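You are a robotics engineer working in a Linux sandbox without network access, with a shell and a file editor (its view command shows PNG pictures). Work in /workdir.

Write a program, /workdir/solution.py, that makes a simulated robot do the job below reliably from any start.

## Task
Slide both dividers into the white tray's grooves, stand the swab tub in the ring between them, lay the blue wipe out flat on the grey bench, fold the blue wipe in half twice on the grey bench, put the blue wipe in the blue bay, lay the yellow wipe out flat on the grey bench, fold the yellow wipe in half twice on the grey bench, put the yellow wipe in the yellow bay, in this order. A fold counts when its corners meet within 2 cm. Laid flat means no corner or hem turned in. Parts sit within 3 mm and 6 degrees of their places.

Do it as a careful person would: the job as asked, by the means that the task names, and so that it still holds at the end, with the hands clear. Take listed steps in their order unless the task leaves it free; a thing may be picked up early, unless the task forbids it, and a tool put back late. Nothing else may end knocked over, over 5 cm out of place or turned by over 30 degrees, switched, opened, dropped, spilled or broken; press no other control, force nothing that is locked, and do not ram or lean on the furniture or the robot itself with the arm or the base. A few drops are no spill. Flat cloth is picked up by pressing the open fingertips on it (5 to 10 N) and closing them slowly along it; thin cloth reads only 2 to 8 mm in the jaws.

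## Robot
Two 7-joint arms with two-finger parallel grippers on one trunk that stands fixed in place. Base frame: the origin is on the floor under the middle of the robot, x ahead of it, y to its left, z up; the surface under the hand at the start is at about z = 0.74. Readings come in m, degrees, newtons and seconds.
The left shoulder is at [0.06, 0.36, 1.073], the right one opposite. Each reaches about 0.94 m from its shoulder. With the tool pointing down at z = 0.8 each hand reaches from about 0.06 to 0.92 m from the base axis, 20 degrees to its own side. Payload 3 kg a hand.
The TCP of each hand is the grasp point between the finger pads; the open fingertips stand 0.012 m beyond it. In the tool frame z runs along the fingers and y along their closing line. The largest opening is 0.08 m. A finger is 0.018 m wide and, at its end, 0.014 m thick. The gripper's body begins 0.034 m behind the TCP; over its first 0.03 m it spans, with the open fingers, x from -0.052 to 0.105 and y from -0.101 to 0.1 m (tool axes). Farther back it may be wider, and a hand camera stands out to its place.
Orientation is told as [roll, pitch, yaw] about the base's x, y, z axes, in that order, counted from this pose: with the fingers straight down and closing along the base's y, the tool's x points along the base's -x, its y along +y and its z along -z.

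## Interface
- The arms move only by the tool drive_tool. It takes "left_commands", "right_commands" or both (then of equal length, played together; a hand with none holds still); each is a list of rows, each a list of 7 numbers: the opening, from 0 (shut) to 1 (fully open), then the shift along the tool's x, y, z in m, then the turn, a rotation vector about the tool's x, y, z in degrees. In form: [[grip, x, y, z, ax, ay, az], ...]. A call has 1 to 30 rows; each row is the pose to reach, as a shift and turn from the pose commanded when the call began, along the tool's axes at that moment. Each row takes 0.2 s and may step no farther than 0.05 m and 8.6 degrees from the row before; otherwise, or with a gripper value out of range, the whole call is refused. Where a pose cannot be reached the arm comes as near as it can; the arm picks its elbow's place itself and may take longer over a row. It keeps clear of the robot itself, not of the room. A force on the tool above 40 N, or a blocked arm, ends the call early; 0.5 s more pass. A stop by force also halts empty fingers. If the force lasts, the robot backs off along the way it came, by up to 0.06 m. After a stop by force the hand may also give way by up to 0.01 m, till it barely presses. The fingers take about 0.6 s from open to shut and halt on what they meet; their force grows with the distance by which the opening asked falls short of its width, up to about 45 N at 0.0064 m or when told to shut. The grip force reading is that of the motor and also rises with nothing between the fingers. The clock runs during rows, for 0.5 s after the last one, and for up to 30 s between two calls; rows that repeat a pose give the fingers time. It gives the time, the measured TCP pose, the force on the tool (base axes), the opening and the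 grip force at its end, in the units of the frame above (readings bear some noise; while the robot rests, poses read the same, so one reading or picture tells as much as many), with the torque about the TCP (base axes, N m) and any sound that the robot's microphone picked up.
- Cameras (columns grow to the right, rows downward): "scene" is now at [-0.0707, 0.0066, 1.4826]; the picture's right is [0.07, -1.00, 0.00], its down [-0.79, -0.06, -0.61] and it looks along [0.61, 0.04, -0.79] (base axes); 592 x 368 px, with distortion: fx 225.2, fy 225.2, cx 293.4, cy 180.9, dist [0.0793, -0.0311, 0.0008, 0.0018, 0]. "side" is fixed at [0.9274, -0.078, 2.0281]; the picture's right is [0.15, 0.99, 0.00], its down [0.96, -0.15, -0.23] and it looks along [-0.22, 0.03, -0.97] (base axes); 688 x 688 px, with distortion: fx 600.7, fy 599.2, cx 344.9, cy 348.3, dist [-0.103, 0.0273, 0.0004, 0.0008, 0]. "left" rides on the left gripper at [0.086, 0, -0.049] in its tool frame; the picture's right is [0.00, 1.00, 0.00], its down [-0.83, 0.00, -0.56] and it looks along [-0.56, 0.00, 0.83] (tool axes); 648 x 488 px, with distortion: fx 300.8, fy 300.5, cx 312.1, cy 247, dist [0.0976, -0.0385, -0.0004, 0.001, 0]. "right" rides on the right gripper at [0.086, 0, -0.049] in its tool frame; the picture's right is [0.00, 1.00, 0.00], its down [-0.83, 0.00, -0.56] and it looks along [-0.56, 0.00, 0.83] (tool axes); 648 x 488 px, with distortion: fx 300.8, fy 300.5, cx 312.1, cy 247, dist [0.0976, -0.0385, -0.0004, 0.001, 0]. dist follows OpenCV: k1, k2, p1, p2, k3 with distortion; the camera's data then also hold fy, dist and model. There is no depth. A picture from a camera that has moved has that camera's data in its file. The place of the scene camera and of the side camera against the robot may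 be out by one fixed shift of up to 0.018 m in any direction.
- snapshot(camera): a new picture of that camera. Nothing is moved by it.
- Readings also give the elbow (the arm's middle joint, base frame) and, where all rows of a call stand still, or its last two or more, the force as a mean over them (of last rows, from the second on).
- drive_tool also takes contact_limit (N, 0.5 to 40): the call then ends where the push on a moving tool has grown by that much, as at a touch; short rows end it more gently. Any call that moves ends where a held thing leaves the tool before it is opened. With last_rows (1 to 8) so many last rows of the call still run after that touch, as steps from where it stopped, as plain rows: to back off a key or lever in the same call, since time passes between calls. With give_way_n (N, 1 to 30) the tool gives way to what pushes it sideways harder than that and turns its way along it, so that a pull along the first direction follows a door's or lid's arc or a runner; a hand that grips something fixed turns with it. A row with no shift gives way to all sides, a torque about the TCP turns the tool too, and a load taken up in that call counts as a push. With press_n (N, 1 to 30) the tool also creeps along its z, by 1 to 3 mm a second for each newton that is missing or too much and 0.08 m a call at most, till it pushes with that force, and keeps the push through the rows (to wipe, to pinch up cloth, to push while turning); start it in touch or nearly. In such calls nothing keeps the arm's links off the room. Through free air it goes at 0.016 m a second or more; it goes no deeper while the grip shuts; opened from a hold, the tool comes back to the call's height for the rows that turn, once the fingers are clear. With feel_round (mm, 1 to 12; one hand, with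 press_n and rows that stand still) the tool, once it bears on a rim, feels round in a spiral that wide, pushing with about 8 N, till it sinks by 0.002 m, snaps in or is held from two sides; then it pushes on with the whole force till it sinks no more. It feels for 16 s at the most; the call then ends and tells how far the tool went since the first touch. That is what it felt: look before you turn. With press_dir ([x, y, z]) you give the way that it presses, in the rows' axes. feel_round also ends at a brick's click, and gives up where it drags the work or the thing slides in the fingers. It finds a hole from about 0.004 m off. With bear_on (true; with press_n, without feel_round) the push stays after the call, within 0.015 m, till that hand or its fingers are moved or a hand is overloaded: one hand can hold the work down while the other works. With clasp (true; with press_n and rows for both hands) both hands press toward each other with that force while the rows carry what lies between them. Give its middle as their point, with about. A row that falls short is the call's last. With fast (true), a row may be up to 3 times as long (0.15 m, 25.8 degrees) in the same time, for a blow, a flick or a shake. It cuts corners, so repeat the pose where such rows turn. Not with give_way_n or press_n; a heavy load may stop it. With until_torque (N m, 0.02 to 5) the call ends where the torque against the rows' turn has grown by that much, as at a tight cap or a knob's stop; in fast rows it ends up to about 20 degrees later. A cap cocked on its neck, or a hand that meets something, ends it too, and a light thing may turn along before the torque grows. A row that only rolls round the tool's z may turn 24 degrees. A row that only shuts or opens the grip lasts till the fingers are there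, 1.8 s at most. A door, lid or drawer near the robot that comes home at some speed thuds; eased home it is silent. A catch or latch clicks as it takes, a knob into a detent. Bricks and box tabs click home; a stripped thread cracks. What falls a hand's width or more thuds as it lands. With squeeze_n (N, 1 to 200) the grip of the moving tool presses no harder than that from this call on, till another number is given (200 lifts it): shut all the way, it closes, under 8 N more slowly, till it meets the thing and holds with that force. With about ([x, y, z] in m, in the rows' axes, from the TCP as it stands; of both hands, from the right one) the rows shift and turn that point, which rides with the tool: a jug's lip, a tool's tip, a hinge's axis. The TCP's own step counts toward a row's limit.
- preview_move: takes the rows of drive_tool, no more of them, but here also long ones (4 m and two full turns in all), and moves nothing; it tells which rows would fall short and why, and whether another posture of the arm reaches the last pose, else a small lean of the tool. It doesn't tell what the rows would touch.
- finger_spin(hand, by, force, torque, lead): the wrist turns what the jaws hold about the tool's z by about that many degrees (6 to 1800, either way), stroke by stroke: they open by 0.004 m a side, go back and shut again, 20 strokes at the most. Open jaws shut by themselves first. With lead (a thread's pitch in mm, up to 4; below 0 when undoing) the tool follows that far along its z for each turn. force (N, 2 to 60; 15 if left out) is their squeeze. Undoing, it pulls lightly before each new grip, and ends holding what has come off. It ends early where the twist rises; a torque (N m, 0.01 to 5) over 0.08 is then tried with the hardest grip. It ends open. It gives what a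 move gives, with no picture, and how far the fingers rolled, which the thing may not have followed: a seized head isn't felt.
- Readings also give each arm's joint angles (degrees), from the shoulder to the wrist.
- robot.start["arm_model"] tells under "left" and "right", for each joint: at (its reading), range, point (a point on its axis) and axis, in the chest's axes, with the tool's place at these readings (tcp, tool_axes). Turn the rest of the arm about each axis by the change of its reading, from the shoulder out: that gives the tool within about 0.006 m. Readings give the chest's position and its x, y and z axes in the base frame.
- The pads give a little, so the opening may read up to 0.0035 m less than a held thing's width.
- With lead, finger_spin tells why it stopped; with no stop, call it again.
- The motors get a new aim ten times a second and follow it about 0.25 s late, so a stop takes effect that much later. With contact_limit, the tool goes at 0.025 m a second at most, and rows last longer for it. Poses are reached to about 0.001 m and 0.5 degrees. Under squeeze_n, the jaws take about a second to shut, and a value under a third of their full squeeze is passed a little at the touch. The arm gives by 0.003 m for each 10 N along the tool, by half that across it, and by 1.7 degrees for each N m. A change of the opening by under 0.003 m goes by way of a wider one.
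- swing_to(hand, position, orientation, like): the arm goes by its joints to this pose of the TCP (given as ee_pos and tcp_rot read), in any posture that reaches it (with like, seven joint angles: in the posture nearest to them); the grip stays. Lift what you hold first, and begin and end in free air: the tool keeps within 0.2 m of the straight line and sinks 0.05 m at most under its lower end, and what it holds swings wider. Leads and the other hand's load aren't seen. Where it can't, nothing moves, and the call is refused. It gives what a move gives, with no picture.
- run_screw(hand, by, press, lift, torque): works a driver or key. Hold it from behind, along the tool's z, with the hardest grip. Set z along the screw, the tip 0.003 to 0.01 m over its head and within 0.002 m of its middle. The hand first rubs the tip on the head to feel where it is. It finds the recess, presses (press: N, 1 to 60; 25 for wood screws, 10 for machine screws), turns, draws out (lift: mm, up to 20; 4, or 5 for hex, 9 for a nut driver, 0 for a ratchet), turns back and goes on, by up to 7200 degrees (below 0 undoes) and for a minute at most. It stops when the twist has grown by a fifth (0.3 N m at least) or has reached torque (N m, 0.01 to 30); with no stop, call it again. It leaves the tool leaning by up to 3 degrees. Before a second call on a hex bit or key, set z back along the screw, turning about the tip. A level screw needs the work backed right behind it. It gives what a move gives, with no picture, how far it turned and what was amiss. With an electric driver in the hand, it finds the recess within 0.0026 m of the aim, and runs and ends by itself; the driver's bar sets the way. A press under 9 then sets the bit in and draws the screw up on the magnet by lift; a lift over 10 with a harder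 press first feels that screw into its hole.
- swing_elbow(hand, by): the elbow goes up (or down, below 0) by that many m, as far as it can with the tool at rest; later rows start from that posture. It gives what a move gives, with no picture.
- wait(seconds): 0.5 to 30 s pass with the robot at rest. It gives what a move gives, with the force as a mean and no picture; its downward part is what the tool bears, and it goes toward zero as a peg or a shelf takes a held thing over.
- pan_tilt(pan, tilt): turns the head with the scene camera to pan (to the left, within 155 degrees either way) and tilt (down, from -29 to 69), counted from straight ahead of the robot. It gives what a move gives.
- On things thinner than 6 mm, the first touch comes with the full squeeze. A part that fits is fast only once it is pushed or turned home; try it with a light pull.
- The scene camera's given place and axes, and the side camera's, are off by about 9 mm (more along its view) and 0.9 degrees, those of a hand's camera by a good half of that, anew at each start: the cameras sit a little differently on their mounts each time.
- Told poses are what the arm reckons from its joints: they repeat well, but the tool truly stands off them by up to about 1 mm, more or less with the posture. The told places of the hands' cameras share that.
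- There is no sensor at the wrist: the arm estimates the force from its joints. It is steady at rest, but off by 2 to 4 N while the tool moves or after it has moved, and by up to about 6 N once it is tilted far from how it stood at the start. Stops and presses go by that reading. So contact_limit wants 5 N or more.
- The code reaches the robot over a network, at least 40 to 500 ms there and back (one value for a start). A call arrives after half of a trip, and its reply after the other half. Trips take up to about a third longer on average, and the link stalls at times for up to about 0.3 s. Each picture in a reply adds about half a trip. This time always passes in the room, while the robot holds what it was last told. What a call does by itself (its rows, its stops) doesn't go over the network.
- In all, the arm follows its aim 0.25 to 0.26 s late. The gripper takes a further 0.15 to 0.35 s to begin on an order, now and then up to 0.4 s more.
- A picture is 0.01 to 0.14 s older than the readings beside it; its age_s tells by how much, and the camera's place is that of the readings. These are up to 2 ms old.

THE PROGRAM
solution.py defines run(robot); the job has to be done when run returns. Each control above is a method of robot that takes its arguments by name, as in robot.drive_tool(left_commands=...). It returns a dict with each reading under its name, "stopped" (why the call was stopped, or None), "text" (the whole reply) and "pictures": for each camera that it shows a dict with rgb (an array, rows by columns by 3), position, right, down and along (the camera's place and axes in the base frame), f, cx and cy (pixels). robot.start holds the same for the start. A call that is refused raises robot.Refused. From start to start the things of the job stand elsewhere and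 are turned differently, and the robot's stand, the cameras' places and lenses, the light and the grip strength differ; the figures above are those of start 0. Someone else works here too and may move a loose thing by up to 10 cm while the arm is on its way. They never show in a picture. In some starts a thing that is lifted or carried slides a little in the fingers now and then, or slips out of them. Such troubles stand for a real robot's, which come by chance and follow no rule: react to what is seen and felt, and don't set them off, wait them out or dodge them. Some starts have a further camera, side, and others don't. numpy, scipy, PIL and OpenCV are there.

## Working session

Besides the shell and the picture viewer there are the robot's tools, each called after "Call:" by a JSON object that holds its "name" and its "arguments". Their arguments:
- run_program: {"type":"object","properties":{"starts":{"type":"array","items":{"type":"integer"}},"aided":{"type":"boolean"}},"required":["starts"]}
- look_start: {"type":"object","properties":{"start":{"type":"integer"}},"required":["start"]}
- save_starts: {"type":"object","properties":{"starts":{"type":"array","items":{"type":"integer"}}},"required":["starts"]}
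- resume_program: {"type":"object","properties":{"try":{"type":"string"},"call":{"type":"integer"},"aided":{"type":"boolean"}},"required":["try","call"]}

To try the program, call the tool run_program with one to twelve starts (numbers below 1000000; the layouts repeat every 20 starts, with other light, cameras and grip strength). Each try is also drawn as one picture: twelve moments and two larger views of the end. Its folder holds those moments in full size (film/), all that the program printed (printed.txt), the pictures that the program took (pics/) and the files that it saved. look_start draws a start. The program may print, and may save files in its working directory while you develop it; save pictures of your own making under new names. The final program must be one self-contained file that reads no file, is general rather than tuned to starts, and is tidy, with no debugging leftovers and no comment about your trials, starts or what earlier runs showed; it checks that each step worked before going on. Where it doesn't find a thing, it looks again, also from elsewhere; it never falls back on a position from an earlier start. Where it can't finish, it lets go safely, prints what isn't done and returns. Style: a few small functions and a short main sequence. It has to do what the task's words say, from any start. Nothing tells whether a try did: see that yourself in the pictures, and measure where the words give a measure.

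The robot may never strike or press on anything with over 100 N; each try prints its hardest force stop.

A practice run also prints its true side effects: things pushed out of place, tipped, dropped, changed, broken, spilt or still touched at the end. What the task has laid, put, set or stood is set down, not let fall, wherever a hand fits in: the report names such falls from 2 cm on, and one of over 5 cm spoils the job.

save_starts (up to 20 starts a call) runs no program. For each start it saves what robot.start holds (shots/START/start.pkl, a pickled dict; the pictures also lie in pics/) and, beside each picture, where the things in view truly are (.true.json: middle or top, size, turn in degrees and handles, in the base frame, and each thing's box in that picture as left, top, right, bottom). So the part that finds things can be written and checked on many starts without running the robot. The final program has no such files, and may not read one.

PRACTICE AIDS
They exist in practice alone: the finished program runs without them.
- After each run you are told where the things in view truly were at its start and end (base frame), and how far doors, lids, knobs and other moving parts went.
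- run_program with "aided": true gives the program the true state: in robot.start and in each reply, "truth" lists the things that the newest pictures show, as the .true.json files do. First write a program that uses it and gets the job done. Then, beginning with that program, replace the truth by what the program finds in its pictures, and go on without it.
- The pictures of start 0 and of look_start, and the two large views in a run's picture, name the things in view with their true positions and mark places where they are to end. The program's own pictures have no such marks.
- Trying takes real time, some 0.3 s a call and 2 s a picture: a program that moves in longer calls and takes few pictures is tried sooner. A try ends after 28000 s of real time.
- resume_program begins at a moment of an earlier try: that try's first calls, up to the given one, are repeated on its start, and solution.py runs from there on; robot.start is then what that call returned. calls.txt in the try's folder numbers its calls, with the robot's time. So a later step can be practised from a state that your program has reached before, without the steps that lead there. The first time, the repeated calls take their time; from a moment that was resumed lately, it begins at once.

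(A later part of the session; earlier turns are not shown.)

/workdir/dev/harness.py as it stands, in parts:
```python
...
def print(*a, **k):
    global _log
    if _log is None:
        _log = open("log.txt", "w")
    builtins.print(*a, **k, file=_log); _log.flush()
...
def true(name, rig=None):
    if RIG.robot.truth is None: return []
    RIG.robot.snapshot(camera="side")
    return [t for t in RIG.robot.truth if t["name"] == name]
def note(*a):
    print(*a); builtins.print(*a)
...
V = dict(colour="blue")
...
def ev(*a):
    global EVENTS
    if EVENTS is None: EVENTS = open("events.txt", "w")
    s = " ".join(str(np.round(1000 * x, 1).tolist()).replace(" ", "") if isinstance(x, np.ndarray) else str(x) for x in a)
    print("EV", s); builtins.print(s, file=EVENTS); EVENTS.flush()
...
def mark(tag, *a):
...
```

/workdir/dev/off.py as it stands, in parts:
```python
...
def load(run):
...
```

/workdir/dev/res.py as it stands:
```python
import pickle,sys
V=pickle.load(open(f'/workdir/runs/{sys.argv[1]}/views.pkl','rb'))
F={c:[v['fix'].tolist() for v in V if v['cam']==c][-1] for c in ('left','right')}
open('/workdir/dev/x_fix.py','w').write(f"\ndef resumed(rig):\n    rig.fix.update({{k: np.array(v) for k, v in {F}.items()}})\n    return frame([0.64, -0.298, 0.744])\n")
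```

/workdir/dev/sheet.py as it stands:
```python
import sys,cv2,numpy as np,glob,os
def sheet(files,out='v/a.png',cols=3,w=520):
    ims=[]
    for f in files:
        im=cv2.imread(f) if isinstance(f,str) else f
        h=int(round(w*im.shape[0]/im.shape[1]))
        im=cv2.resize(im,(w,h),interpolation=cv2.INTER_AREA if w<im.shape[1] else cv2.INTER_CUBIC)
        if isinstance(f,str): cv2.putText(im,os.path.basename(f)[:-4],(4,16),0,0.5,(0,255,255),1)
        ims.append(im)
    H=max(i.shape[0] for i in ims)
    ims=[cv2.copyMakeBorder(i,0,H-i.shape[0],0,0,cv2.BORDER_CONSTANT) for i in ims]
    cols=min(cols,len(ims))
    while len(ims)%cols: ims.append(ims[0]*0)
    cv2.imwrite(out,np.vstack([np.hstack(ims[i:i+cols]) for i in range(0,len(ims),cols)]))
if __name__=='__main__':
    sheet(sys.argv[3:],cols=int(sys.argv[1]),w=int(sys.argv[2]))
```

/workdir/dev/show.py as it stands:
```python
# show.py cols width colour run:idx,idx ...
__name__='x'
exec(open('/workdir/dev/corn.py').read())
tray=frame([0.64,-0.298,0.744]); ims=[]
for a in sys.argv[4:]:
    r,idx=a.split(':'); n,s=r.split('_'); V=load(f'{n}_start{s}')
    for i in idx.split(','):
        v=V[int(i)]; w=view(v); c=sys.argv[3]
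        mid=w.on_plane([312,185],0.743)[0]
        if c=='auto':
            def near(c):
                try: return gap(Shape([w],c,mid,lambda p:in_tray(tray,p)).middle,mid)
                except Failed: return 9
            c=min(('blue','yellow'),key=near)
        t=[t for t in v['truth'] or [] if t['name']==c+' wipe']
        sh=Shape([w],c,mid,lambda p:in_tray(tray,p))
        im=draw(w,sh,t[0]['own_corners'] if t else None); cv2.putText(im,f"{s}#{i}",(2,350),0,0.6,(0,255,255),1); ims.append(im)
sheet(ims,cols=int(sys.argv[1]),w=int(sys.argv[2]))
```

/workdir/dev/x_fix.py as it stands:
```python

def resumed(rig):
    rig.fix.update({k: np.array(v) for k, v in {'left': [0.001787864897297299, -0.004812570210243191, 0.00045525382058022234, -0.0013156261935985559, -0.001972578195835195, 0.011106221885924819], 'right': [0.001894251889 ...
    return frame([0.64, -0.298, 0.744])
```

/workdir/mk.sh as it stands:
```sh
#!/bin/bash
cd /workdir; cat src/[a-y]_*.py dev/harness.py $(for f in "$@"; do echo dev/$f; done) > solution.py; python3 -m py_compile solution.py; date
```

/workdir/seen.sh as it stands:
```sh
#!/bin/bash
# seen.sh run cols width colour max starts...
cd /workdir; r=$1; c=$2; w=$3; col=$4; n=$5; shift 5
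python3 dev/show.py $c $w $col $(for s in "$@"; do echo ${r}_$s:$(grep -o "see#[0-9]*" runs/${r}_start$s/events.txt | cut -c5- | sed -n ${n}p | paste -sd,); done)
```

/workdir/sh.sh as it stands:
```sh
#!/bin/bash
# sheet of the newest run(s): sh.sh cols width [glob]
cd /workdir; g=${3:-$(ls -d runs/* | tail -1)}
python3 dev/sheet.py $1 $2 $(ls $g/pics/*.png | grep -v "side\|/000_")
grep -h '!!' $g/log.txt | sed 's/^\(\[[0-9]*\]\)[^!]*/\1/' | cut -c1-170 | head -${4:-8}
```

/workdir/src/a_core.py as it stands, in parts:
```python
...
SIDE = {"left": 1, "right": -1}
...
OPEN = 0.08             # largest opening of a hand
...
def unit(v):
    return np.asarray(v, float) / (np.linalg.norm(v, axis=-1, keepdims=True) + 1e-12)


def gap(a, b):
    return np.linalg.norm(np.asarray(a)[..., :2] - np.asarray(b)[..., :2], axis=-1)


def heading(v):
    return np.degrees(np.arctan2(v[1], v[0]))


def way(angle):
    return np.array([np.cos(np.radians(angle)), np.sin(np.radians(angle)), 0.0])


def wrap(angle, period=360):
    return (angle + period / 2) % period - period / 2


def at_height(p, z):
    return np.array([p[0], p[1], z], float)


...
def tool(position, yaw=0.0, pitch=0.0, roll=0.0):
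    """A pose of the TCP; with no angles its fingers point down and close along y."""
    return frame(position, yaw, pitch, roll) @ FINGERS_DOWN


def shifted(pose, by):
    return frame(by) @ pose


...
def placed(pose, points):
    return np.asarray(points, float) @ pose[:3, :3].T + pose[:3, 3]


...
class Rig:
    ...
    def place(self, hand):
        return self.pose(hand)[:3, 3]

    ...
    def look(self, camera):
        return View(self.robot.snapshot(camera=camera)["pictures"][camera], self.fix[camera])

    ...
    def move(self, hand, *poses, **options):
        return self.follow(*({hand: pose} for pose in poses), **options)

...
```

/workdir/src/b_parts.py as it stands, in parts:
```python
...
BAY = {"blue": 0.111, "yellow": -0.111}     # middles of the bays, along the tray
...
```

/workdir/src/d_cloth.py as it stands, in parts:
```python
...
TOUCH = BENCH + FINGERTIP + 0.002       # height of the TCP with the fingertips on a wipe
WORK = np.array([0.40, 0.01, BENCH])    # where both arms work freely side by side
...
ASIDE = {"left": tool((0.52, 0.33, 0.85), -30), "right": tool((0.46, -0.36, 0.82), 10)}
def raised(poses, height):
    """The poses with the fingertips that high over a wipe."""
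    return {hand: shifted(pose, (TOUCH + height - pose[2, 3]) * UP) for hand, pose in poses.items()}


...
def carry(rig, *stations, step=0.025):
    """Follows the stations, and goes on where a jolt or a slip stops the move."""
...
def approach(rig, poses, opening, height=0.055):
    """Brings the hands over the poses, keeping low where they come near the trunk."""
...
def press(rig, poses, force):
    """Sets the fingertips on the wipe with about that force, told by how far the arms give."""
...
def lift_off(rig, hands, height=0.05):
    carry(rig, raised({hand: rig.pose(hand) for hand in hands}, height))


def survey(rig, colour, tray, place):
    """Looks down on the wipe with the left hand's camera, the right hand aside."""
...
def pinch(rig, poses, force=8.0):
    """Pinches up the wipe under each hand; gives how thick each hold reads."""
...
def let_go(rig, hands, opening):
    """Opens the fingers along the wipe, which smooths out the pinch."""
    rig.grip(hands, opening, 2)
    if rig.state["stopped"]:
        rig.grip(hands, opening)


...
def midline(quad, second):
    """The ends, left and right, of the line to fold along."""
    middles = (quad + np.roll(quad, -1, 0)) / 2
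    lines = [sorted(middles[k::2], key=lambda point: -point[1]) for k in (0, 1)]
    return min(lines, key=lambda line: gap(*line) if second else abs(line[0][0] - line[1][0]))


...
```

View /workdir/v/a.png

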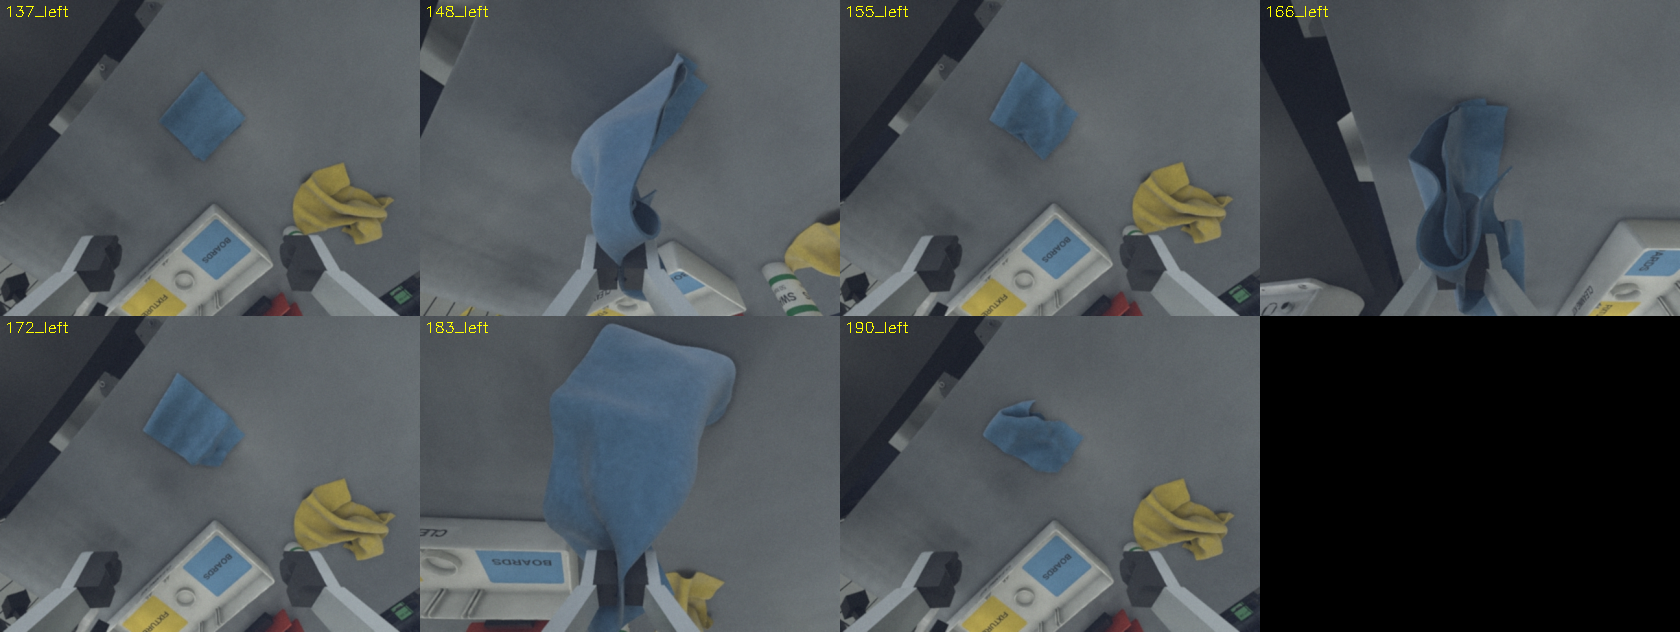

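```bash
cd /workdir && cat > dev/x_tr.py <<'E'

def pack_axes(rig, tray, side=1):
    shape = survey(rig, V["colour"], tray, WORK)
    C = np.array(true(V["colour"] + " wipe")[0]["own_corners"]).mean(0)
    quad = shape.quad(); k = gap(quad, C).argmin(); tip = quad[k]
    return shape, tip, tip - quad[(k + side) % 4], tip - quad[(k - side) % 4]

def spine(rig, tray, s, frac, opening, force, hand="left", flip=False):
    shape, tip, D, E = pack_axes(rig, tray)
    d = unit(D)
    grab = tip - D - frac * E + (s - opening / 2) * d
    poses = {hand: tool(grab, heading(d) - 90 * SIDE[hand])}
    ev("SPINE", s, frac, opening, force, "share %.3f" % shape.share)
    approach(rig, poses, opening)
    widths = pinch(rig, poses, force)
    rig.look(hand)
    at = lambda x, h: {hand: tool([WORK[0] + x, WORK[1], TOUCH + h], -90 * SIDE[hand])}
    carry(rig, raised({hand: shifted(poses[hand], 0.015 * d)}, 0.04), step=0.012)
    rig.look(hand)
    carry(rig, at(0.05, 0.11), at(0.11, 0.15), step=0.015)
    mark("bay", 0, "held", widths)
    rig.look(hand)
    carry(rig, at(0.11, 0.125), at(0.05, 0.095), at(0.0, 0.06), at(-0.06, 0.006), step=0.015)
    let_go(rig, poses, 0.035)
    lift_off(rig, poses)
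    mark("bay", 0, "after")

def around(rig, tray, s, force, hand="left"):
    shape, tip, D, E = pack_axes(rig, tray)
    out = unit(unit(D) + unit(E))
    poses = {hand: tool(tip - s * out, heading(out) - (180 if hand == "left" else 0))}
    ev("AROUND", s, force, "share %.3f" % shape.share)
    approach(rig, poses, OPEN)
    widths = pinch(rig, poses, force)
    rig.look(hand)
    z = rig.place(hand)[2] - TOUCH
    at = lambda s, h: raised({hand: shifted(poses[hand], s * out)}, h)
    carry(rig, at(-0.01, 0.04), step=0.012)
    mark("bay", heading(D), "up", widths)
    rig.look(hand)
    carry(rig, at(-0.1, 0.17), step=0.015)
    mark("bay", heading(D), "held")
    rig.look(hand)
    carry(rig, at(-0.1, 0.15), at(-0.04, 0.08), at(0.01, 0.015), at(0.02, 0.008), at(0.02, z + 0.002), step=0.012)
    let_go(rig, poses, OPEN)
    lift_off(rig, poses)
    mark("bay", heading(D), "after")

def experiment(rig):
    tray = resumed(rig)
    V.update(colour="blue", order=[0, 3, 2, 1])
    trial(rig, tray)
    survey(rig, "blue", tray, WORK)
    note("".join(l for l in open("events.txt") if "see#" not in l))
E
cat > tr.sh <<'E'
#!/bin/bash
cd /workdir; printf "\ndef trial(rig, tray):\n    $1\n" > dev/x_trial.py; ./mk.sh x_fix.py ${2:-x_tr.py} x_trial.py
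E
chmod +x tr.sh; ./tr.sh 'spine(rig, tray, 0.025, 0.5, 0.05, 8); spine(rig, tray, 0.018, 0.5, 0.05, 8)'
```

```text
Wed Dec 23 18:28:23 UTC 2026
```

Call:
{"name": "resume_program", "arguments": {"try": "019_start14", "call": 108, "aided": true}}

```text
start 14: the program ran to its end; ended at 246 s after 38 calls; force stops 0; side effects: none; picture: runs/026_start14/film.png
truly, at the start (base frame, m): red divider middle [0.842, -0.238, 0.774], turned -85.0 degrees; red divider middle [0.886, -0.234, 0.774], turned -85.0 degrees; swab tub middle [0.733, -0.033, 0.785], turned 53.0 degrees; blue wipe middle [0.656, 0.395, 0.759], its own corners [[0.615, 0.438, 0.741], [0.584, 0.361, 0.741], [0.618, 0.308, 0.742], [0.752, 0.426, 0.746]], 33% lying open; grey bench top [0.62, 0.052, 0.74], turned -90.0 degrees; blue bay top [0.64, -0.187, 0.744], turned 180.0 degrees; yellow wipe middle [0.76, 0.086, 0.755], its own corners [[0.804, 0.049, 0.741], [0.815, 0.171, 0.746], [0.676, 0.15, 0.741], [0.748, -0.017, 0.755]], 38% lying open; yellow bay top [0.64, -0.409, 0.744], turned 180.0 degrees; white tray middle [0.64, -0.298, 0.762], turned 180.0 degrees; black slotted rest middle [0.864, -0.236, 0.75], turned -85.0 degrees
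truly, at the end (base frame, m): red divider middle [0.842, -0.238, 0.774], turned -85.0 degrees; red divider middle [0.886, -0.234, 0.774], turned -85.0 degrees; swab tub middle [0.733, -0.033, 0.785], turned 53.0 degrees; blue wipe middle [0.391, 0.017, 0.744], its own corners [[0.454, 0.076, 0.749], [0.44, 0.076, 0.741], [0.452, 0.073, 0.744], [0.455, 0.075, 0.745]], 27% lying open; grey bench top [0.62, 0.052, 0.74], turned -90.0 degrees; blue bay top [0.64, -0.187, 0.744], turned 180.0 degrees; yellow wipe middle [0.76, 0.086, 0.755], its own corners [[0.804, 0.049, 0.741], [0.815, 0.171, 0.746], [0.676, 0.15, 0.741], [0.748, -0.017, 0.755]], 38% lying open; yellow bay top [0.64, -0.409, 0.744], turned 180.0 degrees; white tray middle [0.64, -0.298, 0.762], turned 180.0 degrees; black slotted rest middle [0.864, -0.236, 0.75], turned -85.0 degrees
SPINE 0.025 0.5 0.05 8 share 0.265
BAY held [6.6] d[35,13,8] e[10,8,3] z[8,-1,-4] top 0.903 WORST 37
BAY after d[7,13,14] e[11,7,-2] z[7,2,2] top 0.759 WORST 16
SPINE 0.018 0.5 0.05 8 share 0.269
BAY held [3.6] d[25,12,11] e[8,2,2] z[2,-5,-4] top 0.903 WORST 26
BAY after d[14,15,12] e[0,-1,-3] z[8,4,3] top 0.758 WORST 16

real 131 elbows [0.2871, -0.3721]
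```

```bash
cd /workdir && ./tr.sh 'around(rig, tray, 0.027, 5); around(rig, tray, 0.035, 8)'
```

```text
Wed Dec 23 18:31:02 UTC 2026
```

Call:
{"name": "resume_program", "arguments": {"try": "019_start14", "call": 108, "aided": true}}

```text
start 14: the program ran to its end; ended at 258 s after 42 calls; force stops 1, the hardest at 40 N; side effects: none; picture: runs/027_start14/film.png
truly, at the start (base frame, m): red divider middle [0.842, -0.238, 0.774], turned -85.0 degrees; red divider middle [0.886, -0.234, 0.774], turned -85.0 degrees; swab tub middle [0.733, -0.033, 0.785], turned 53.0 degrees; blue wipe middle [0.656, 0.395, 0.759], its own corners [[0.615, 0.438, 0.741], [0.584, 0.361, 0.741], [0.618, 0.308, 0.742], [0.752, 0.426, 0.746]], 33% lying open; grey bench top [0.62, 0.052, 0.74], turned -90.0 degrees; blue bay top [0.64, -0.187, 0.744], turned 180.0 degrees; yellow wipe middle [0.76, 0.086, 0.755], its own corners [[0.804, 0.049, 0.741], [0.815, 0.171, 0.746], [0.676, 0.15, 0.741], [0.748, -0.017, 0.755]], 38% lying open; yellow bay top [0.64, -0.409, 0.744], turned 180.0 degrees; white tray middle [0.64, -0.298, 0.762], turned 180.0 degrees; black slotted rest middle [0.864, -0.236, 0.75], turned -85.0 degrees
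truly, at the end (base frame, m): red divider middle [0.842, -0.238, 0.774], turned -85.0 degrees; red divider middle [0.886, -0.234, 0.774], turned -85.0 degrees; swab tub middle [0.733, -0.033, 0.785], turned 53.0 degrees; blue wipe middle [0.433, 0.039, 0.749], its own corners [[0.494, 0.097, 0.766], [0.494, 0.082, 0.741], [0.494, 0.086, 0.763], [0.492, 0.093, 0.762]], 25% lying open; grey bench top [0.62, 0.052, 0.74], turned -90.0 degrees; blue bay top [0.64, -0.187, 0.744], turned 180.0 degrees; yellow wipe middle [0.76, 0.086, 0.755], its own corners [[0.804, 0.049, 0.741], [0.815, 0.171, 0.746], [0.676, 0.15, 0.741], [0.748, -0.017, 0.755]], 38% lying open; yellow bay top [0.64, -0.409, 0.744], turned 180.0 degrees; white tray middle [0.64, -0.298, 0.762], turned 180.0 degrees; black slotted rest middle [0.864, -0.236, 0.75], turned -85.0 degrees
AROUND 0.027 5 share 0.265
BAY up [6.0] d[8,5,3] e[13,8,5] z[23,16,16] top 0.815 WORST 28
BAY held d[8,5,2] e[12,8,5] z[24,16,17] top 0.947 WORST 28
BAY after d[7,5,5] e[14,8,4] z[22,17,18] top 0.773 WORST 27
AROUND 0.035 8 share 0.240
BAY up [7.2] d[-3,-7,-6] e[20,13,9] z[14,13,13] top 0.822 WORST 24
BAY held d[-3,-8,-7] e[20,13,9] z[14,13,12] top 0.954 WORST 24
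BAY after d[-3,-4,-1] e[15,10,4] z[25,21,22] top 0.771 WORST 29

real 143 elbows [0.304, -0.3721]
```

```bash
cd /workdir && ./sh.sh 6 300 "runs/02[67]_start14"
```

```text
[8]!! stopped in row 3 (left hand): the force on the tool passed its limit at 40 N (the readings are from after the stop); the commanded pose is now the mea
```

View /workdir/v/a.png

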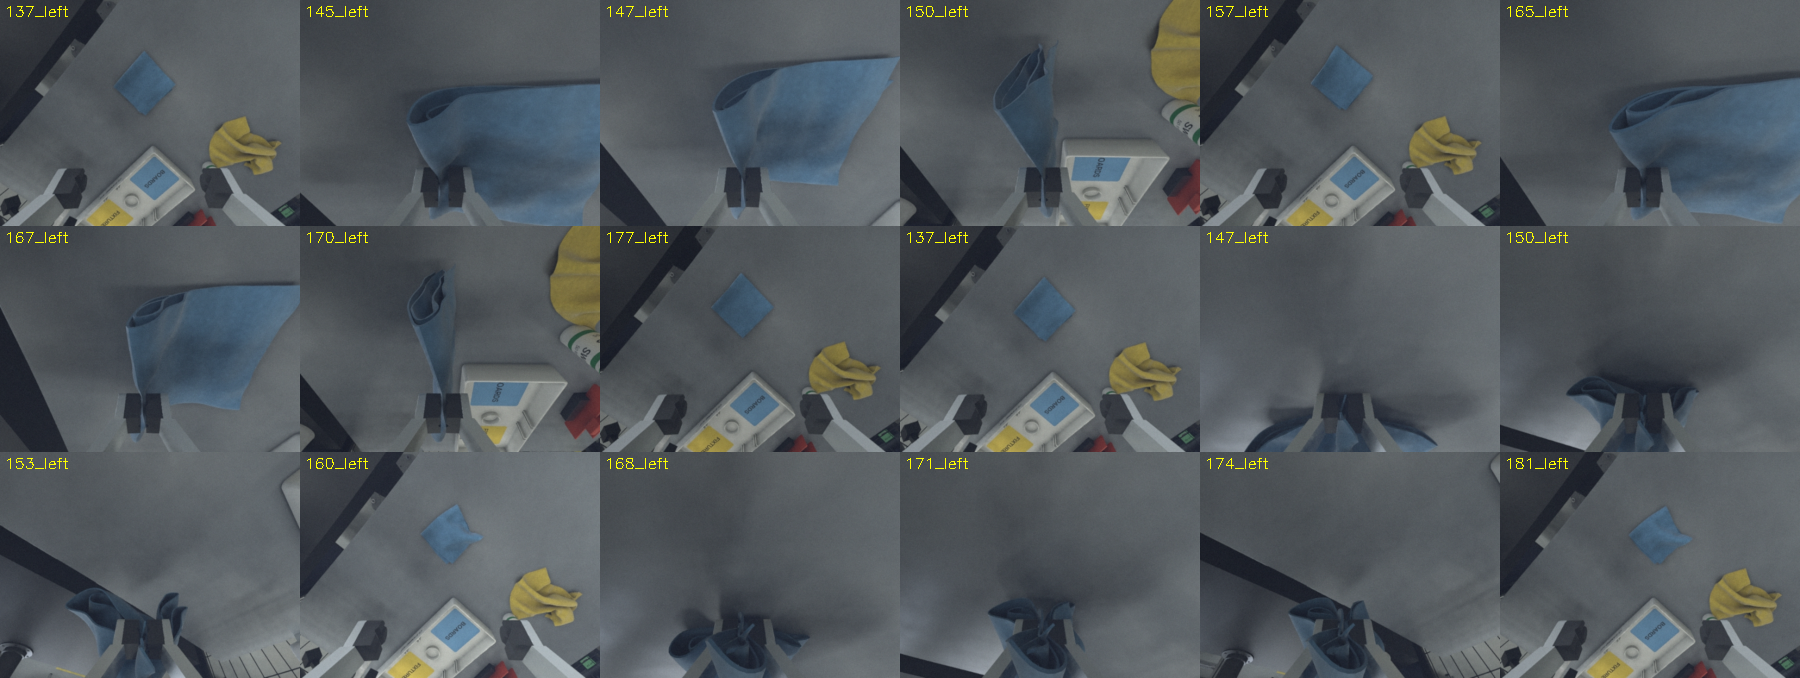

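```bash
cd /workdir && grep -c "leant" runs/024_start*/log.txt | paste -sd' ' && cat > dev/x_one.py <<'E'

def lay(rig, hand, end, yaw, back, path, step=0.015):
    carry(rig, *({hand: tool(at_height(end, TOUCH + h) + x * way(back), yaw)} for x, h in path), step=step)

def fold2(rig, tray, opening, force, lead=0.0, off=0.0, hand="left"):
    shape = survey(rig, V["colour"], tray, WORK)
    left, right = midline(shape.quad(), True)
    middle, facing = (left + right) / 2, heading(left - right) - 90
    poses = {hand: tool(middle + lead * way(facing) + off * way(facing + 90), facing - 90)}
    approach(rig, poses, opening)
    widths = pinch(rig, poses, force)
    rig.look(hand)
    carry(rig, raised(poses, 0.04), step=0.015)
    rig.look(hand)
    carry(rig, raised(poses, 0.1))
    lay(rig, hand, WORK, -90, 0, [(0.12, 0.135)], 0.02)
    mark("bay", 0, "held", widths)
    rig.look(hand)
    L = 0.1225 - opening / 2
    lay(rig, hand, WORK, -90, 0, [(0.12, L + 0.02), (0.05, L - 0.012), (0.0, 0.045), (-0.06, 0.006)])
    let_go(rig, poses, 0.035)
    lift_off(rig, poses)
    mark("bay", 0, "folded")

def to_bay(rig, tray, s=0.025, colour="blue"):
    shape = survey(rig, V["colour"], tray, WORK)
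    right, left = sorted(sorted(shape.quad(), key=lambda tip: tip[0])[:2], key=lambda tip: tip[1])
    yaw = heading(left - right)
    poses = {"right": tool((left + right) / 2 + (s - 0.025) * way(yaw - 90), yaw)}
    approach(rig, {"left": ASIDE["left"]}, OPEN, 0.1)
    approach(rig, poses, 0.05)
    widths = pinch(rig, poses, 8)
    carry(rig, raised({"right": shifted(poses["right"], 0.015 * way(yaw - 90))}, 0.04), raised({"right": shifted(poses["right"], 0.08 * way(yaw - 90))}, 0.13), step=0.015)
    yaw = heading(tray[:3, 0]) - 90 * np.sign(BAY[colour])
    bay = placed(tray, [0, BAY[colour], 0])
    lay(rig, "right", bay, yaw, yaw - 90, [(0.15, 0.14)], 0.025)
    mark("bay", yaw - 90, "held", widths)
    lay(rig, "right", bay, yaw, yaw - 90, [(0.07, 0.105), (-0.02, 0.06), (-0.06, 0.038)], 0.012)
    mark("bay", yaw - 90, "over")
    rig.look("right")
    lay(rig, "right", bay, yaw, yaw - 90, [(-0.045, 0.01)], 0.008)
    rig.look("right")
    let_go(rig, poses, 0.025)
    lift_off(rig, poses, 0.12)
    mark("bay", yaw - 90, "in bay")
    rig.look("right")

def experiment(rig):
    tray = resumed(rig)
    V.update(colour="blue", order=[0, 3, 2, 1])
    trial(rig, tray)
    note("".join(l for l in open("events.txt") if "see#" not in l))
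E
./tr.sh 'fold2(rig, tray, 0.07, 10); to_bay(rig, tray)' x_one.py
```

```text
runs/024_start20/log.txt:0 runs/024_start21/log.txt:0 runs/024_start22/log.txt:0 runs/024_start23/log.txt:0 runs/024_start25/log.txt:0 runs/024_start26/log.txt:0 runs/024_start27/log.txt:0 runs/024_start28/log.txt:0 runs/024_start30/log.txt:0 runs/024_start31/log.txt:0 runs/024_start33/log.txt:0 runs/024_start36/log.txt:0
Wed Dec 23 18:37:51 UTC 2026
```

Call:
{"name": "resume_program", "arguments": {"try": "019_start14", "call": 83, "aided": true}}

```text
start 14: the program ran to its end; ended at 221 s after 38 calls; force stops 0; side effects: none; picture: runs/028_start14/film.png
truly, at the start (base frame, m): red divider middle [0.842, -0.238, 0.774], turned -85.0 degrees; red divider middle [0.886, -0.234, 0.774], turned -85.0 degrees; swab tub middle [0.733, -0.033, 0.785], turned 53.0 degrees; blue wipe middle [0.656, 0.395, 0.759], its own corners [[0.615, 0.438, 0.741], [0.584, 0.361, 0.741], [0.618, 0.308, 0.742], [0.752, 0.426, 0.746]], 33% lying open; grey bench top [0.62, 0.052, 0.74], turned -90.0 degrees; blue bay top [0.64, -0.187, 0.744], turned 180.0 degrees; yellow wipe middle [0.76, 0.086, 0.755], its own corners [[0.804, 0.049, 0.741], [0.815, 0.171, 0.746], [0.676, 0.15, 0.741], [0.748, -0.017, 0.755]], 38% lying open; yellow bay top [0.64, -0.409, 0.744], turned 180.0 degrees; white tray middle [0.64, -0.298, 0.762], turned 180.0 degrees; black slotted rest middle [0.864, -0.236, 0.75], turned -85.0 degrees
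truly, at the end (base frame, m): red divider middle [0.842, -0.238, 0.774], turned -85.0 degrees; red divider middle [0.886, -0.234, 0.774], turned -85.0 degrees; swab tub middle [0.733, -0.033, 0.785], turned 53.0 degrees; blue wipe middle [0.628, -0.178, 0.751], its own corners [[0.6, -0.267, 0.749], [0.608, -0.267, 0.745], [0.555, -0.152, 0.781], [0.556, -0.155, 0.785]], 30% lying open; grey bench top [0.62, 0.052, 0.74], turned -90.0 degrees; blue bay top [0.64, -0.187, 0.744], turned -180.0 degrees; yellow wipe middle [0.76, 0.086, 0.755], its own corners [[0.804, 0.049, 0.741], [0.815, 0.171, 0.746], [0.676, 0.15, 0.741], [0.748, -0.017, 0.755]], 38% lying open; yellow bay top [0.64, -0.409, 0.744], turned -180.0 degrees; white tray middle [0.64, -0.298, 0.762], turned -180.0 degrees; black slotted rest middle [0.864, -0.236, 0.75], turned -85.0 degrees
BAY held [7.5] d[31,18,7] e[13,4,0] z[-6,-8,-11] top 0.907 WORST 34
BAY folded d[19,20,21] e[-1,-7,-11] z[10,3,3] top 0.761 WORST 24
BAY held [3.6] d[31,7,-7] e[1,-116,-116] z[-1,-26,-26] top 0.891 WORST 126
BAY over d[6,64,64] e[-3,-111,-114] z[3,39,35] top 0.789 WORST 135
BAY in bay d[8,52,53] e[0,-112,-115] z[4,40,36] top 0.785 WORST 132

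real 151 elbows [0.35, -0.3682]
```

```bash
cd /workdir && ./sh.sh 4 400
```

```text
(no output)
```

View /workdir/v/a.png

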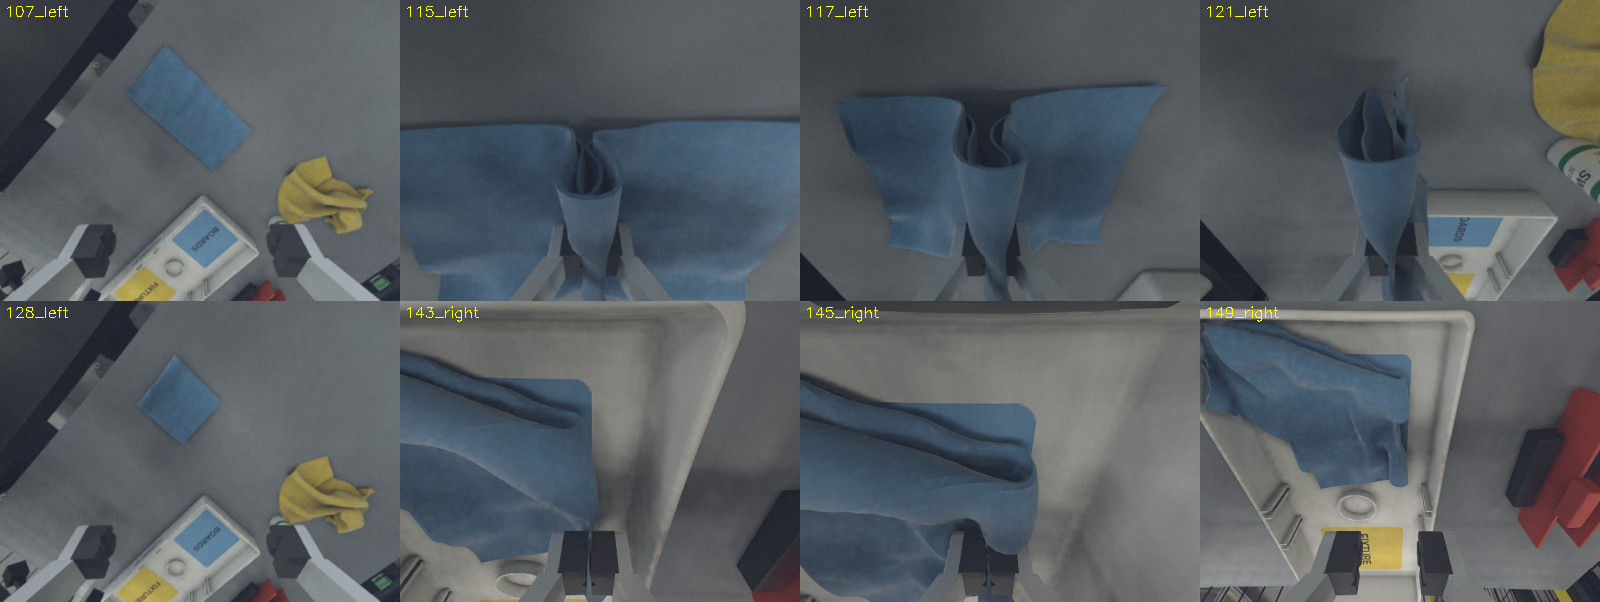

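```bash
cd /workdir && grep -v snap runs/028_start14/log.txt | sed 's/ey.*//' | cut -c1-120 | sed -n 3,42p; grep -v snap runs/026_start14/log.txt | grep -o " w0[0-9.]*" | paste -sd' '
```

```text
[3] t158.7  l:[0.3956,0.0109,0.8089][0.3,-0.2,-88.5] F[1.0,0.9,0.1] w0.0699 
[4] t159.5  l:[0.3961,0.0116,0.7722][-0.2,0.0,-88.5] F[0.6,0.6,-0.5] w0.0699 
[5] t160.8  l:[0.3963,0.0117,0.7537][0.2,0.0,-88.5] F[0.5,0.8,4.4] w0.0702 
[6] t161.6  l:[0.3964,0.0116,0.7535][0.0,0.0,-88.5] F[0.0,2.5,8.2] w0.0702 
[7] t170.1  l:[0.3967,0.0112,0.7536][0.3,-0.1,-88.7] F[1.8,1.0,6.7] w0.0075 
[9] t171.5  l:[0.3952,0.0121,0.7909][-0.3,0.3,-88.6] F[2.3,0.9,-1.2] w0.0057 
[11] t173.4  l:[0.3952,0.011,0.854][-0.1,0.1,-88.1] F[2.3,1.1,-1.9] w0.0033 
[12] t175.4  l:[0.5201,0.0102,0.8897][0.2,-0.3,-89.9] F[1.8,-0.6,-0.1] w0.0033 
EV BAY held [7.5] d[31,18,7] e[13,4,0] z[-6,-8,-11] top 0.907 WORST 34
[15] t179.7  l:[0.3404,0.0101,0.7623][0.0,0.1,-90.2] F[1.2,1.2,6.8] w0.0036 
[16] t182.3  l:[0.3401,0.0106,0.7642][-0.2,0.2,-90.2] F[1.0,0.6,-1.0] w0.0354 
[17] t183.3  l:[0.34,0.0111,0.799][-0.2,0.2,-90.2] F[2.2,0.7,-1.0] w0.0354 
EV BAY folded d[19,20,21] e[-1,-7,-11] z[10,3,3] top 0.761 WORST 24
[19] t186.2  l:[0.4335,-0.0257,1.0758][-0.1,20.0,-45.9] F[1.2,1.2,0.6] w0.0801 
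EV   see#6 t186 share 0.27 [0.4, 0.4, 0.6, 0.5] true 0.27 [21,24,4,9,12,21] 0.761
[21] t189.4  l:[0.5205,0.33,0.8537][0.0,-0.2,-30.0] F[1.5,1.0,-1.4] w0.0801 
[22] t192.2  r:[0.299,0.0074,0.8083][-0.2,0.1,92.2] F[0.0,-2.8,2.8] w0.0504 
[23] t193.0  r:[0.2997,0.0067,0.7713][0.4,0.0,92.0] F[-0.2,-2.3,2.9] w0.0504 
[24] t194.4  r:[0.2993,0.0069,0.7555][-0.5,-0.1,92.0] F[-0.1,-3.3,8.2] w0.0504 
[25] t195.2  r:[0.2993,0.0069,0.7555][-0.5,-0.1,92.0] F[0.1,-3.1,8.0] w0.0504 
[26] t202.4  r:[0.2985,0.0072,0.7558][-0.3,-0.2,92.1] F[-0.5,-1.6,7.3] w0.0036 
[27] t205.2  r:[0.3801,0.0092,0.8816][0.0,0.4,91.8] F[-0.6,-1.2,3.1] w0.0021 
[28] t210.3  r:[0.4903,-0.1872,0.8936][-0.1,-0.1,-89.7] F[0.2,0.6,3.2] w0.0021 
EV BAY held [3.6] d[31,7,-7] e[1,-116,-116] z[-1,-26,-26] top 0.891 WORST 126
[30] t215.2  r:[0.6996,-0.1873,0.7917][-0.1,0.4,-90.1] F[-1.5,-2.0,2.4] w0.0021 
EV BAY over d[6,64,64] e[-3,-111,-114] z[3,39,35] top 0.789 WORST 135
[33] t216.9  r:[0.6847,-0.1867,0.7637][-0.1,-0.1,-90.1] F[1.0,-1.7,2.6] w0.0021 
[35] t218.9  r:[0.6847,-0.1865,0.7639][-0.1,-0.1,-90.0] F[0.4,-2.0,2.4] w0.0249 
[36] t220.5  r:[0.6846,-0.1869,0.8734][-0.1,-0.1,-90.0] F[1.6,-1.7,1.8] w0.0249 
EV BAY in bay d[8,52,53] e[0,-112,-115] z[4,40,36] top 0.785 WORST 132
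BAY held [7.5] d[31,18,7] e[13,4,0] z[-6,-8,-11] top 0.907 WORST 34
BAY folded d[19,20,21] e[-1,-7,-11] z[10,3,3] top 0.761 WORST 24
BAY held [3.6] d[31,7,-7] e[1,-116,-116] z[-1,-26,-26] top 0.891 WORST 126
BAY over d[6,64,64] e[-3,-111,-114] z[3,39,35] top 0.789 WORST 135
BAY in bay d[8,52,53] e[0,-112,-115] z[4,40,36] top 0.785 WORST 132

real 151 elbows [0.35, -0.3682]
 w0.0801  w0.0501  w0.0501  w0.0501  w0.0501  w0.0066  w0.003  w0.003  w0.0033  w0.0348  w0.0348  w0.0801  w0.0501  w0.0501  w0.0501  w0.0501  w0.0036  w0.0033  w0.0033  w0.0033  w0.0354  w0.0354  w0.0801
```

```bash
cd /workdir && cat > flat.sh <<'E'
#!/bin/bash
# compact history of the flattening: flat.sh RUN
cd /workdir; for d in runs/$1_start*; do [ -f $d/events.txt ] && awk -v s=${d##*start} '/^CYCLE/{printf "\n%s %s:", s, substr($2,1,1); on=1} /^F1/{on=0} on&&/see#/{printf " %s%s", substr($1,4), "=" substr($4,2)} on&&/^(pull|slide|trail|spread|unreached|shake|hang|unfold|flip)/{printf " %s", $1}' $d/events.txt; done; echo
E
chmod +x flat.sh; ./flat.sh 024; ./seen.sh 024 9 200 blue 1,9 20 31 25 22 27
```

```text
20 b: #23=.30 pull #24=.43 slide #25=.43 spread #26=.76 slide #27=.77 spread #28=.78 trail #29=.85 trail #30=.86 slide #31=.84 spread
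21 b: #23=.33 pull #24=.65 slide #25=.65 spread #26=.98
21 y: #48=.38 pull #49=.78 spread #50=.79 trail #51=.86 trail #52=.95 spread #53=.96 trail #54=.97 slide #55=.96 #56=.91
22 b: #23=.37 pull #25=.67 pull #26=.85 trail #27=.97 #28=.93
22 y: #50=.45 pull #51=.83 trail #52=.91 trail #53=.92 slide #54=.91 spread #55=.96 #56=.91
23 b: #23=.31 pull #24=.67 slide #25=.82 trail #26=.95 slide #27=.94
23 y: #49=.44 pull #50=.84 trail #51=.90 trail #52=.82 slide #53=.83 spread #54=.97 slide #55=.97
25 b: #23=.36 pull #24=.38 pull #25=.47 slide #26=.45 pull #27=.46 pull #29=.54 pull #31=.63 pull #33=.73 pull #35=.75 pull
26 b: #23=.35 pull #24=.39 pull #25=.43 slide #26=.60 slide #27=.62 spread #28=.96 slide #29=.96 #30=.91
26 y: #52=.38 pull #53=.84 trail #54=.91 trail #55=.91 slide #56=.90 spread #57=.90 trail #58=.97 slide #59=.97 #60=.90
27 b: #23=.37 pull #24=.49 slide #25=.50 spread #26=.91 trail #27=.99 slide #28=.98 #29=.93
27 y: #51=.41 pull #52=.83 trail #53=.87 trail #54=.88 slide #55=.88 spread #56=.93 trail #57=.97 slide #58=.97 #59=.90
28 b: #23=.35 pull #24=.46 pull #25=.59 slide #26=.59 spread #27=.98 slide #28=.97 #29=.91
28 y: #51=.41 pull #52=.85 trail #53=.90 trail #54=.90 slide #55=.90 spread #56=.88 trail #57=.90 trail #58=.90 slide #59=.90 spread
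31 b: #23=.31 pull #24=.49 pull #25=.56 slide #26=.58 spread #27=.58 spread #28=.87 trail #29=.90 trail #30=.91 slide #32=.89 spread
33 b: #23=.34 pull #24=.67 slide #25=.66 spread #26=.98 slide #27=.96
33 y: #49=.42 pull #50=.83 trail #52=.90 trail #53=.90 slide #54=.90 spread #55=.91 trail #56=.98 slide #57=.98 #58=.91
36 b: #23=.33 pull #24=.66 slide #25=.65 spread #26=.98 slide #27=.97 #28=.91
36 y: #50=.38 pull #51=.84 trail #52=.87 trail #53=.87 slide #54=.86 spread #56=.95 #58=.91
```

View /workdir/v/a.png

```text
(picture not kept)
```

```bash
cd /workdir && python3 - <<'E'
import pickle
V=pickle.load(open('runs/024_start25/views.pkl','rb'))
for k in (29,31,33,35):
    for t in V[k]['truth']:
        if t['name']=='blue wipe': print(k,t['own_corners'])
for s,ks in ((31,(28,29,30)),(20,(29,30)),(28,(53,54,57,58))):
    V=pickle.load(open(f'runs/024_start{s}/views.pkl','rb'))
    print(s,[(k,V[k]['n']) for k in ks])
E
ls runs/024_start25/pics | tail -4; sed -n 150,160p runs/024_start31/calls.txt; python3 dev/sheet.py 2 800 $(ls runs/024_start25/pics/*left.png | tail -2)
```

```text
29 [[0.404, 0.032, 0.746], [0.372, 0.124, 0.741], [0.228, 0.09, 0.741], [0.283, -0.131, 0.745]]
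31 [[0.407, 0.058, 0.744], [0.399, 0.176, 0.742], [0.206, 0.084, 0.739], [0.303, -0.118, 0.745]]
33 [[0.428, 0.1, 0.741], [0.426, 0.231, 0.742], [0.202, 0.128, 0.741], [0.337, -0.074, 0.745]]
35 [[0.432, 0.07, 0.758], [0.401, 0.181, 0.742], [0.187, 0.062, 0.73], [0.334, -0.133, 0.745]]
31 [(28, 116), (29, 131), (30, 147)]
20 [(29, 129), (30, 145)]
28 [(53, 222), (54, 237), (57, 270), (58, 286)]
162_left.json
162_left.png
164_left.json
164_left.png
150 305.6 s drive_tool
151 306.7 s drive_tool
152 309.6 s drive_tool
153 311.2 s drive_tool
154 313.8 s drive_tool
155 314.2 s snapshot
156 315.6 s drive_tool
157 315.9 s snapshot
158 319.2 s drive_tool
159 320.2 s drive_tool
160 321.8 s drive_tool
```

View /workdir/v/a.png

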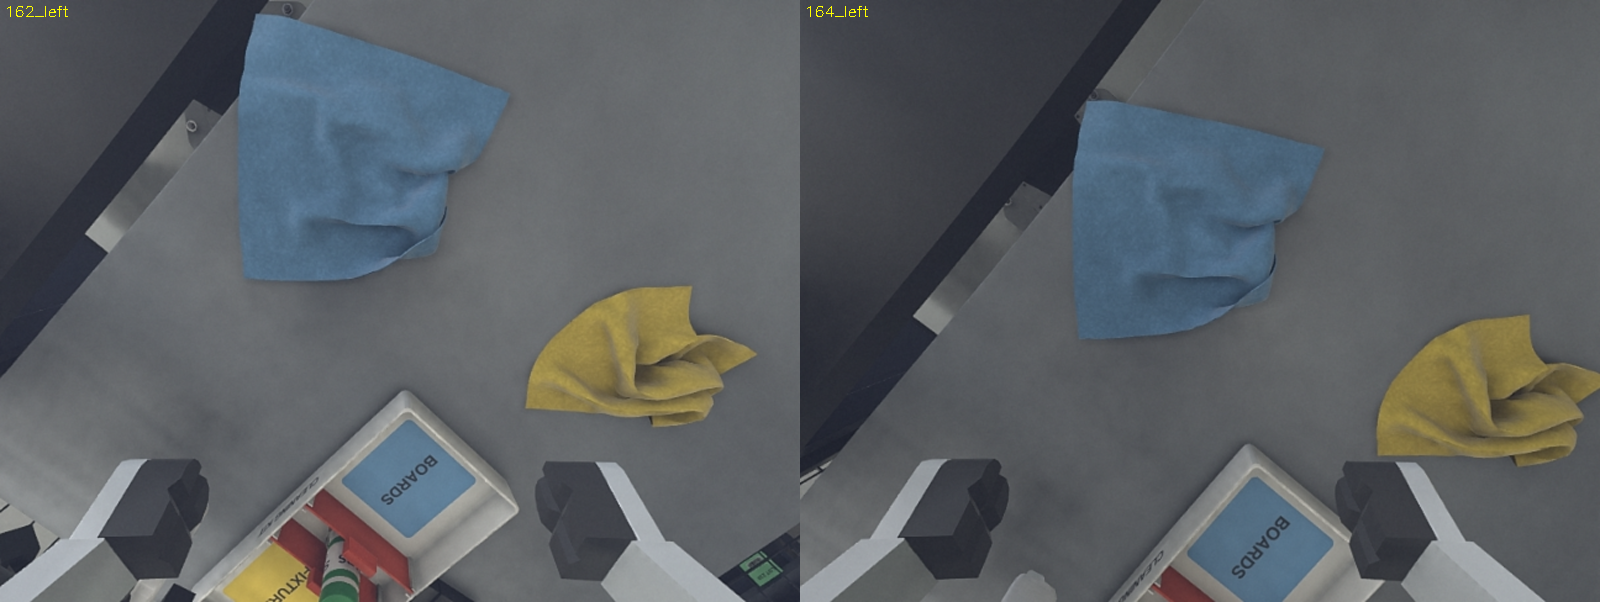

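```bash
cd /workdir && python3 - <<'E'
import json,glob
for s in range(20):
    f=sorted(glob.glob(f'shots/{s}/pics/*scene*.true.json'))[0]
    T={t['name']:t for t in json.load(open(f))['things']}
    print(s,T['grey bench']['top'][:2],T['grey bench']['yaw'],T.get('white tray',{}).get('centre',[0,0])[:2],end='; ')
E
python3 dev/res.py 024_start31; cat > dev/x_scr.py <<'E'

def scrape(rig, shape, over):
    lack = heading(shape.lack())
    turn = wrap(180 - lack)
    back = (shape.rim - shape.middle) @ way(lack)
    grab = shape.middle
    edge = np.array([0.225 + np.percentile(back, 88) - over, 0.02, 0])
    yaw = -50 - turn / 2
    poses = {"left": tool(grab, yaw)}
    approach(rig, poses, OPEN, 0.07)
    press(rig, poses, 5)
    z = rig.place("left")[2]
    rig.move("left", tool(at_height(WORK, z), yaw + turn), tool(at_height(edge, z), yaw + turn), step=0.02)
    rig.look("scene"); ev("over", lack, edge, true(V["colour"] + " wipe")[0]["own_corners"])
    rig.move("left", tool(at_height(WORK, z), yaw + turn), step=0.012)
    lift_off(rig, poses, 0.07)

def experiment(rig):
    tray = resumed(rig)
    trial(rig, tray)
    survey(rig, V["colour"], tray, WORK)
    note(open("events.txt").read())
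E
./tr.sh 'for over in (0.05, 0.06): scrape(rig, survey(rig, "blue", tray, WORK), over)' x_scr.py
```

```text
0 [0.62, 0.052] -90.0 [0.64, -0.298]; 1 [0.62, 0.052] -90.0 [0.64, -0.298]; 2 [0.62, 0.052] -90.0 [0.64, -0.298]; 3 [0.62, 0.052] -90.0 [0.64, -0.298]; 4 [0.62, 0.052] -90.0 [0.64, -0.298]; 5 [0.62, 0.052] -90.0 [0.64, -0.298]; 6 [0.62, 0.052] -90.0 [0.64, -0.298]; 7 [0.62, 0.052] -90.0 [0.64, -0.298]; 8 [0.62, 0.052] -90.0 [0.64, -0.298]; 9 [0.62, 0.052] -90.0 [0.64, -0.298]; 10 [0.62, 0.052] -90.0 [0.64, -0.298]; 11 [0.62, 0.052] -90.0 [0.64, -0.298]; 12 [0.62, 0.052] -90.0 [0.64, -0.298]; 13 [0.62, 0.002] -90.0 [0.64, -0.348]; 14 [0.62, 0.052] -90.0 [0.64, -0.298]; 15 [0.62, 0.052] -90.0 [0.64, -0.298]; 16 [0.62, 0.052] -90.0 [0.64, -0.298]; 17 [0.62, 0.052] -90.0 [0.64, -0.298]; 18 [0.62, 0.052] -90.0 [0.64, -0.298]; 19 [0.62, 0.052] -90.0 [0.64, -0.298]; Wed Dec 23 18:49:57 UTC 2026
```

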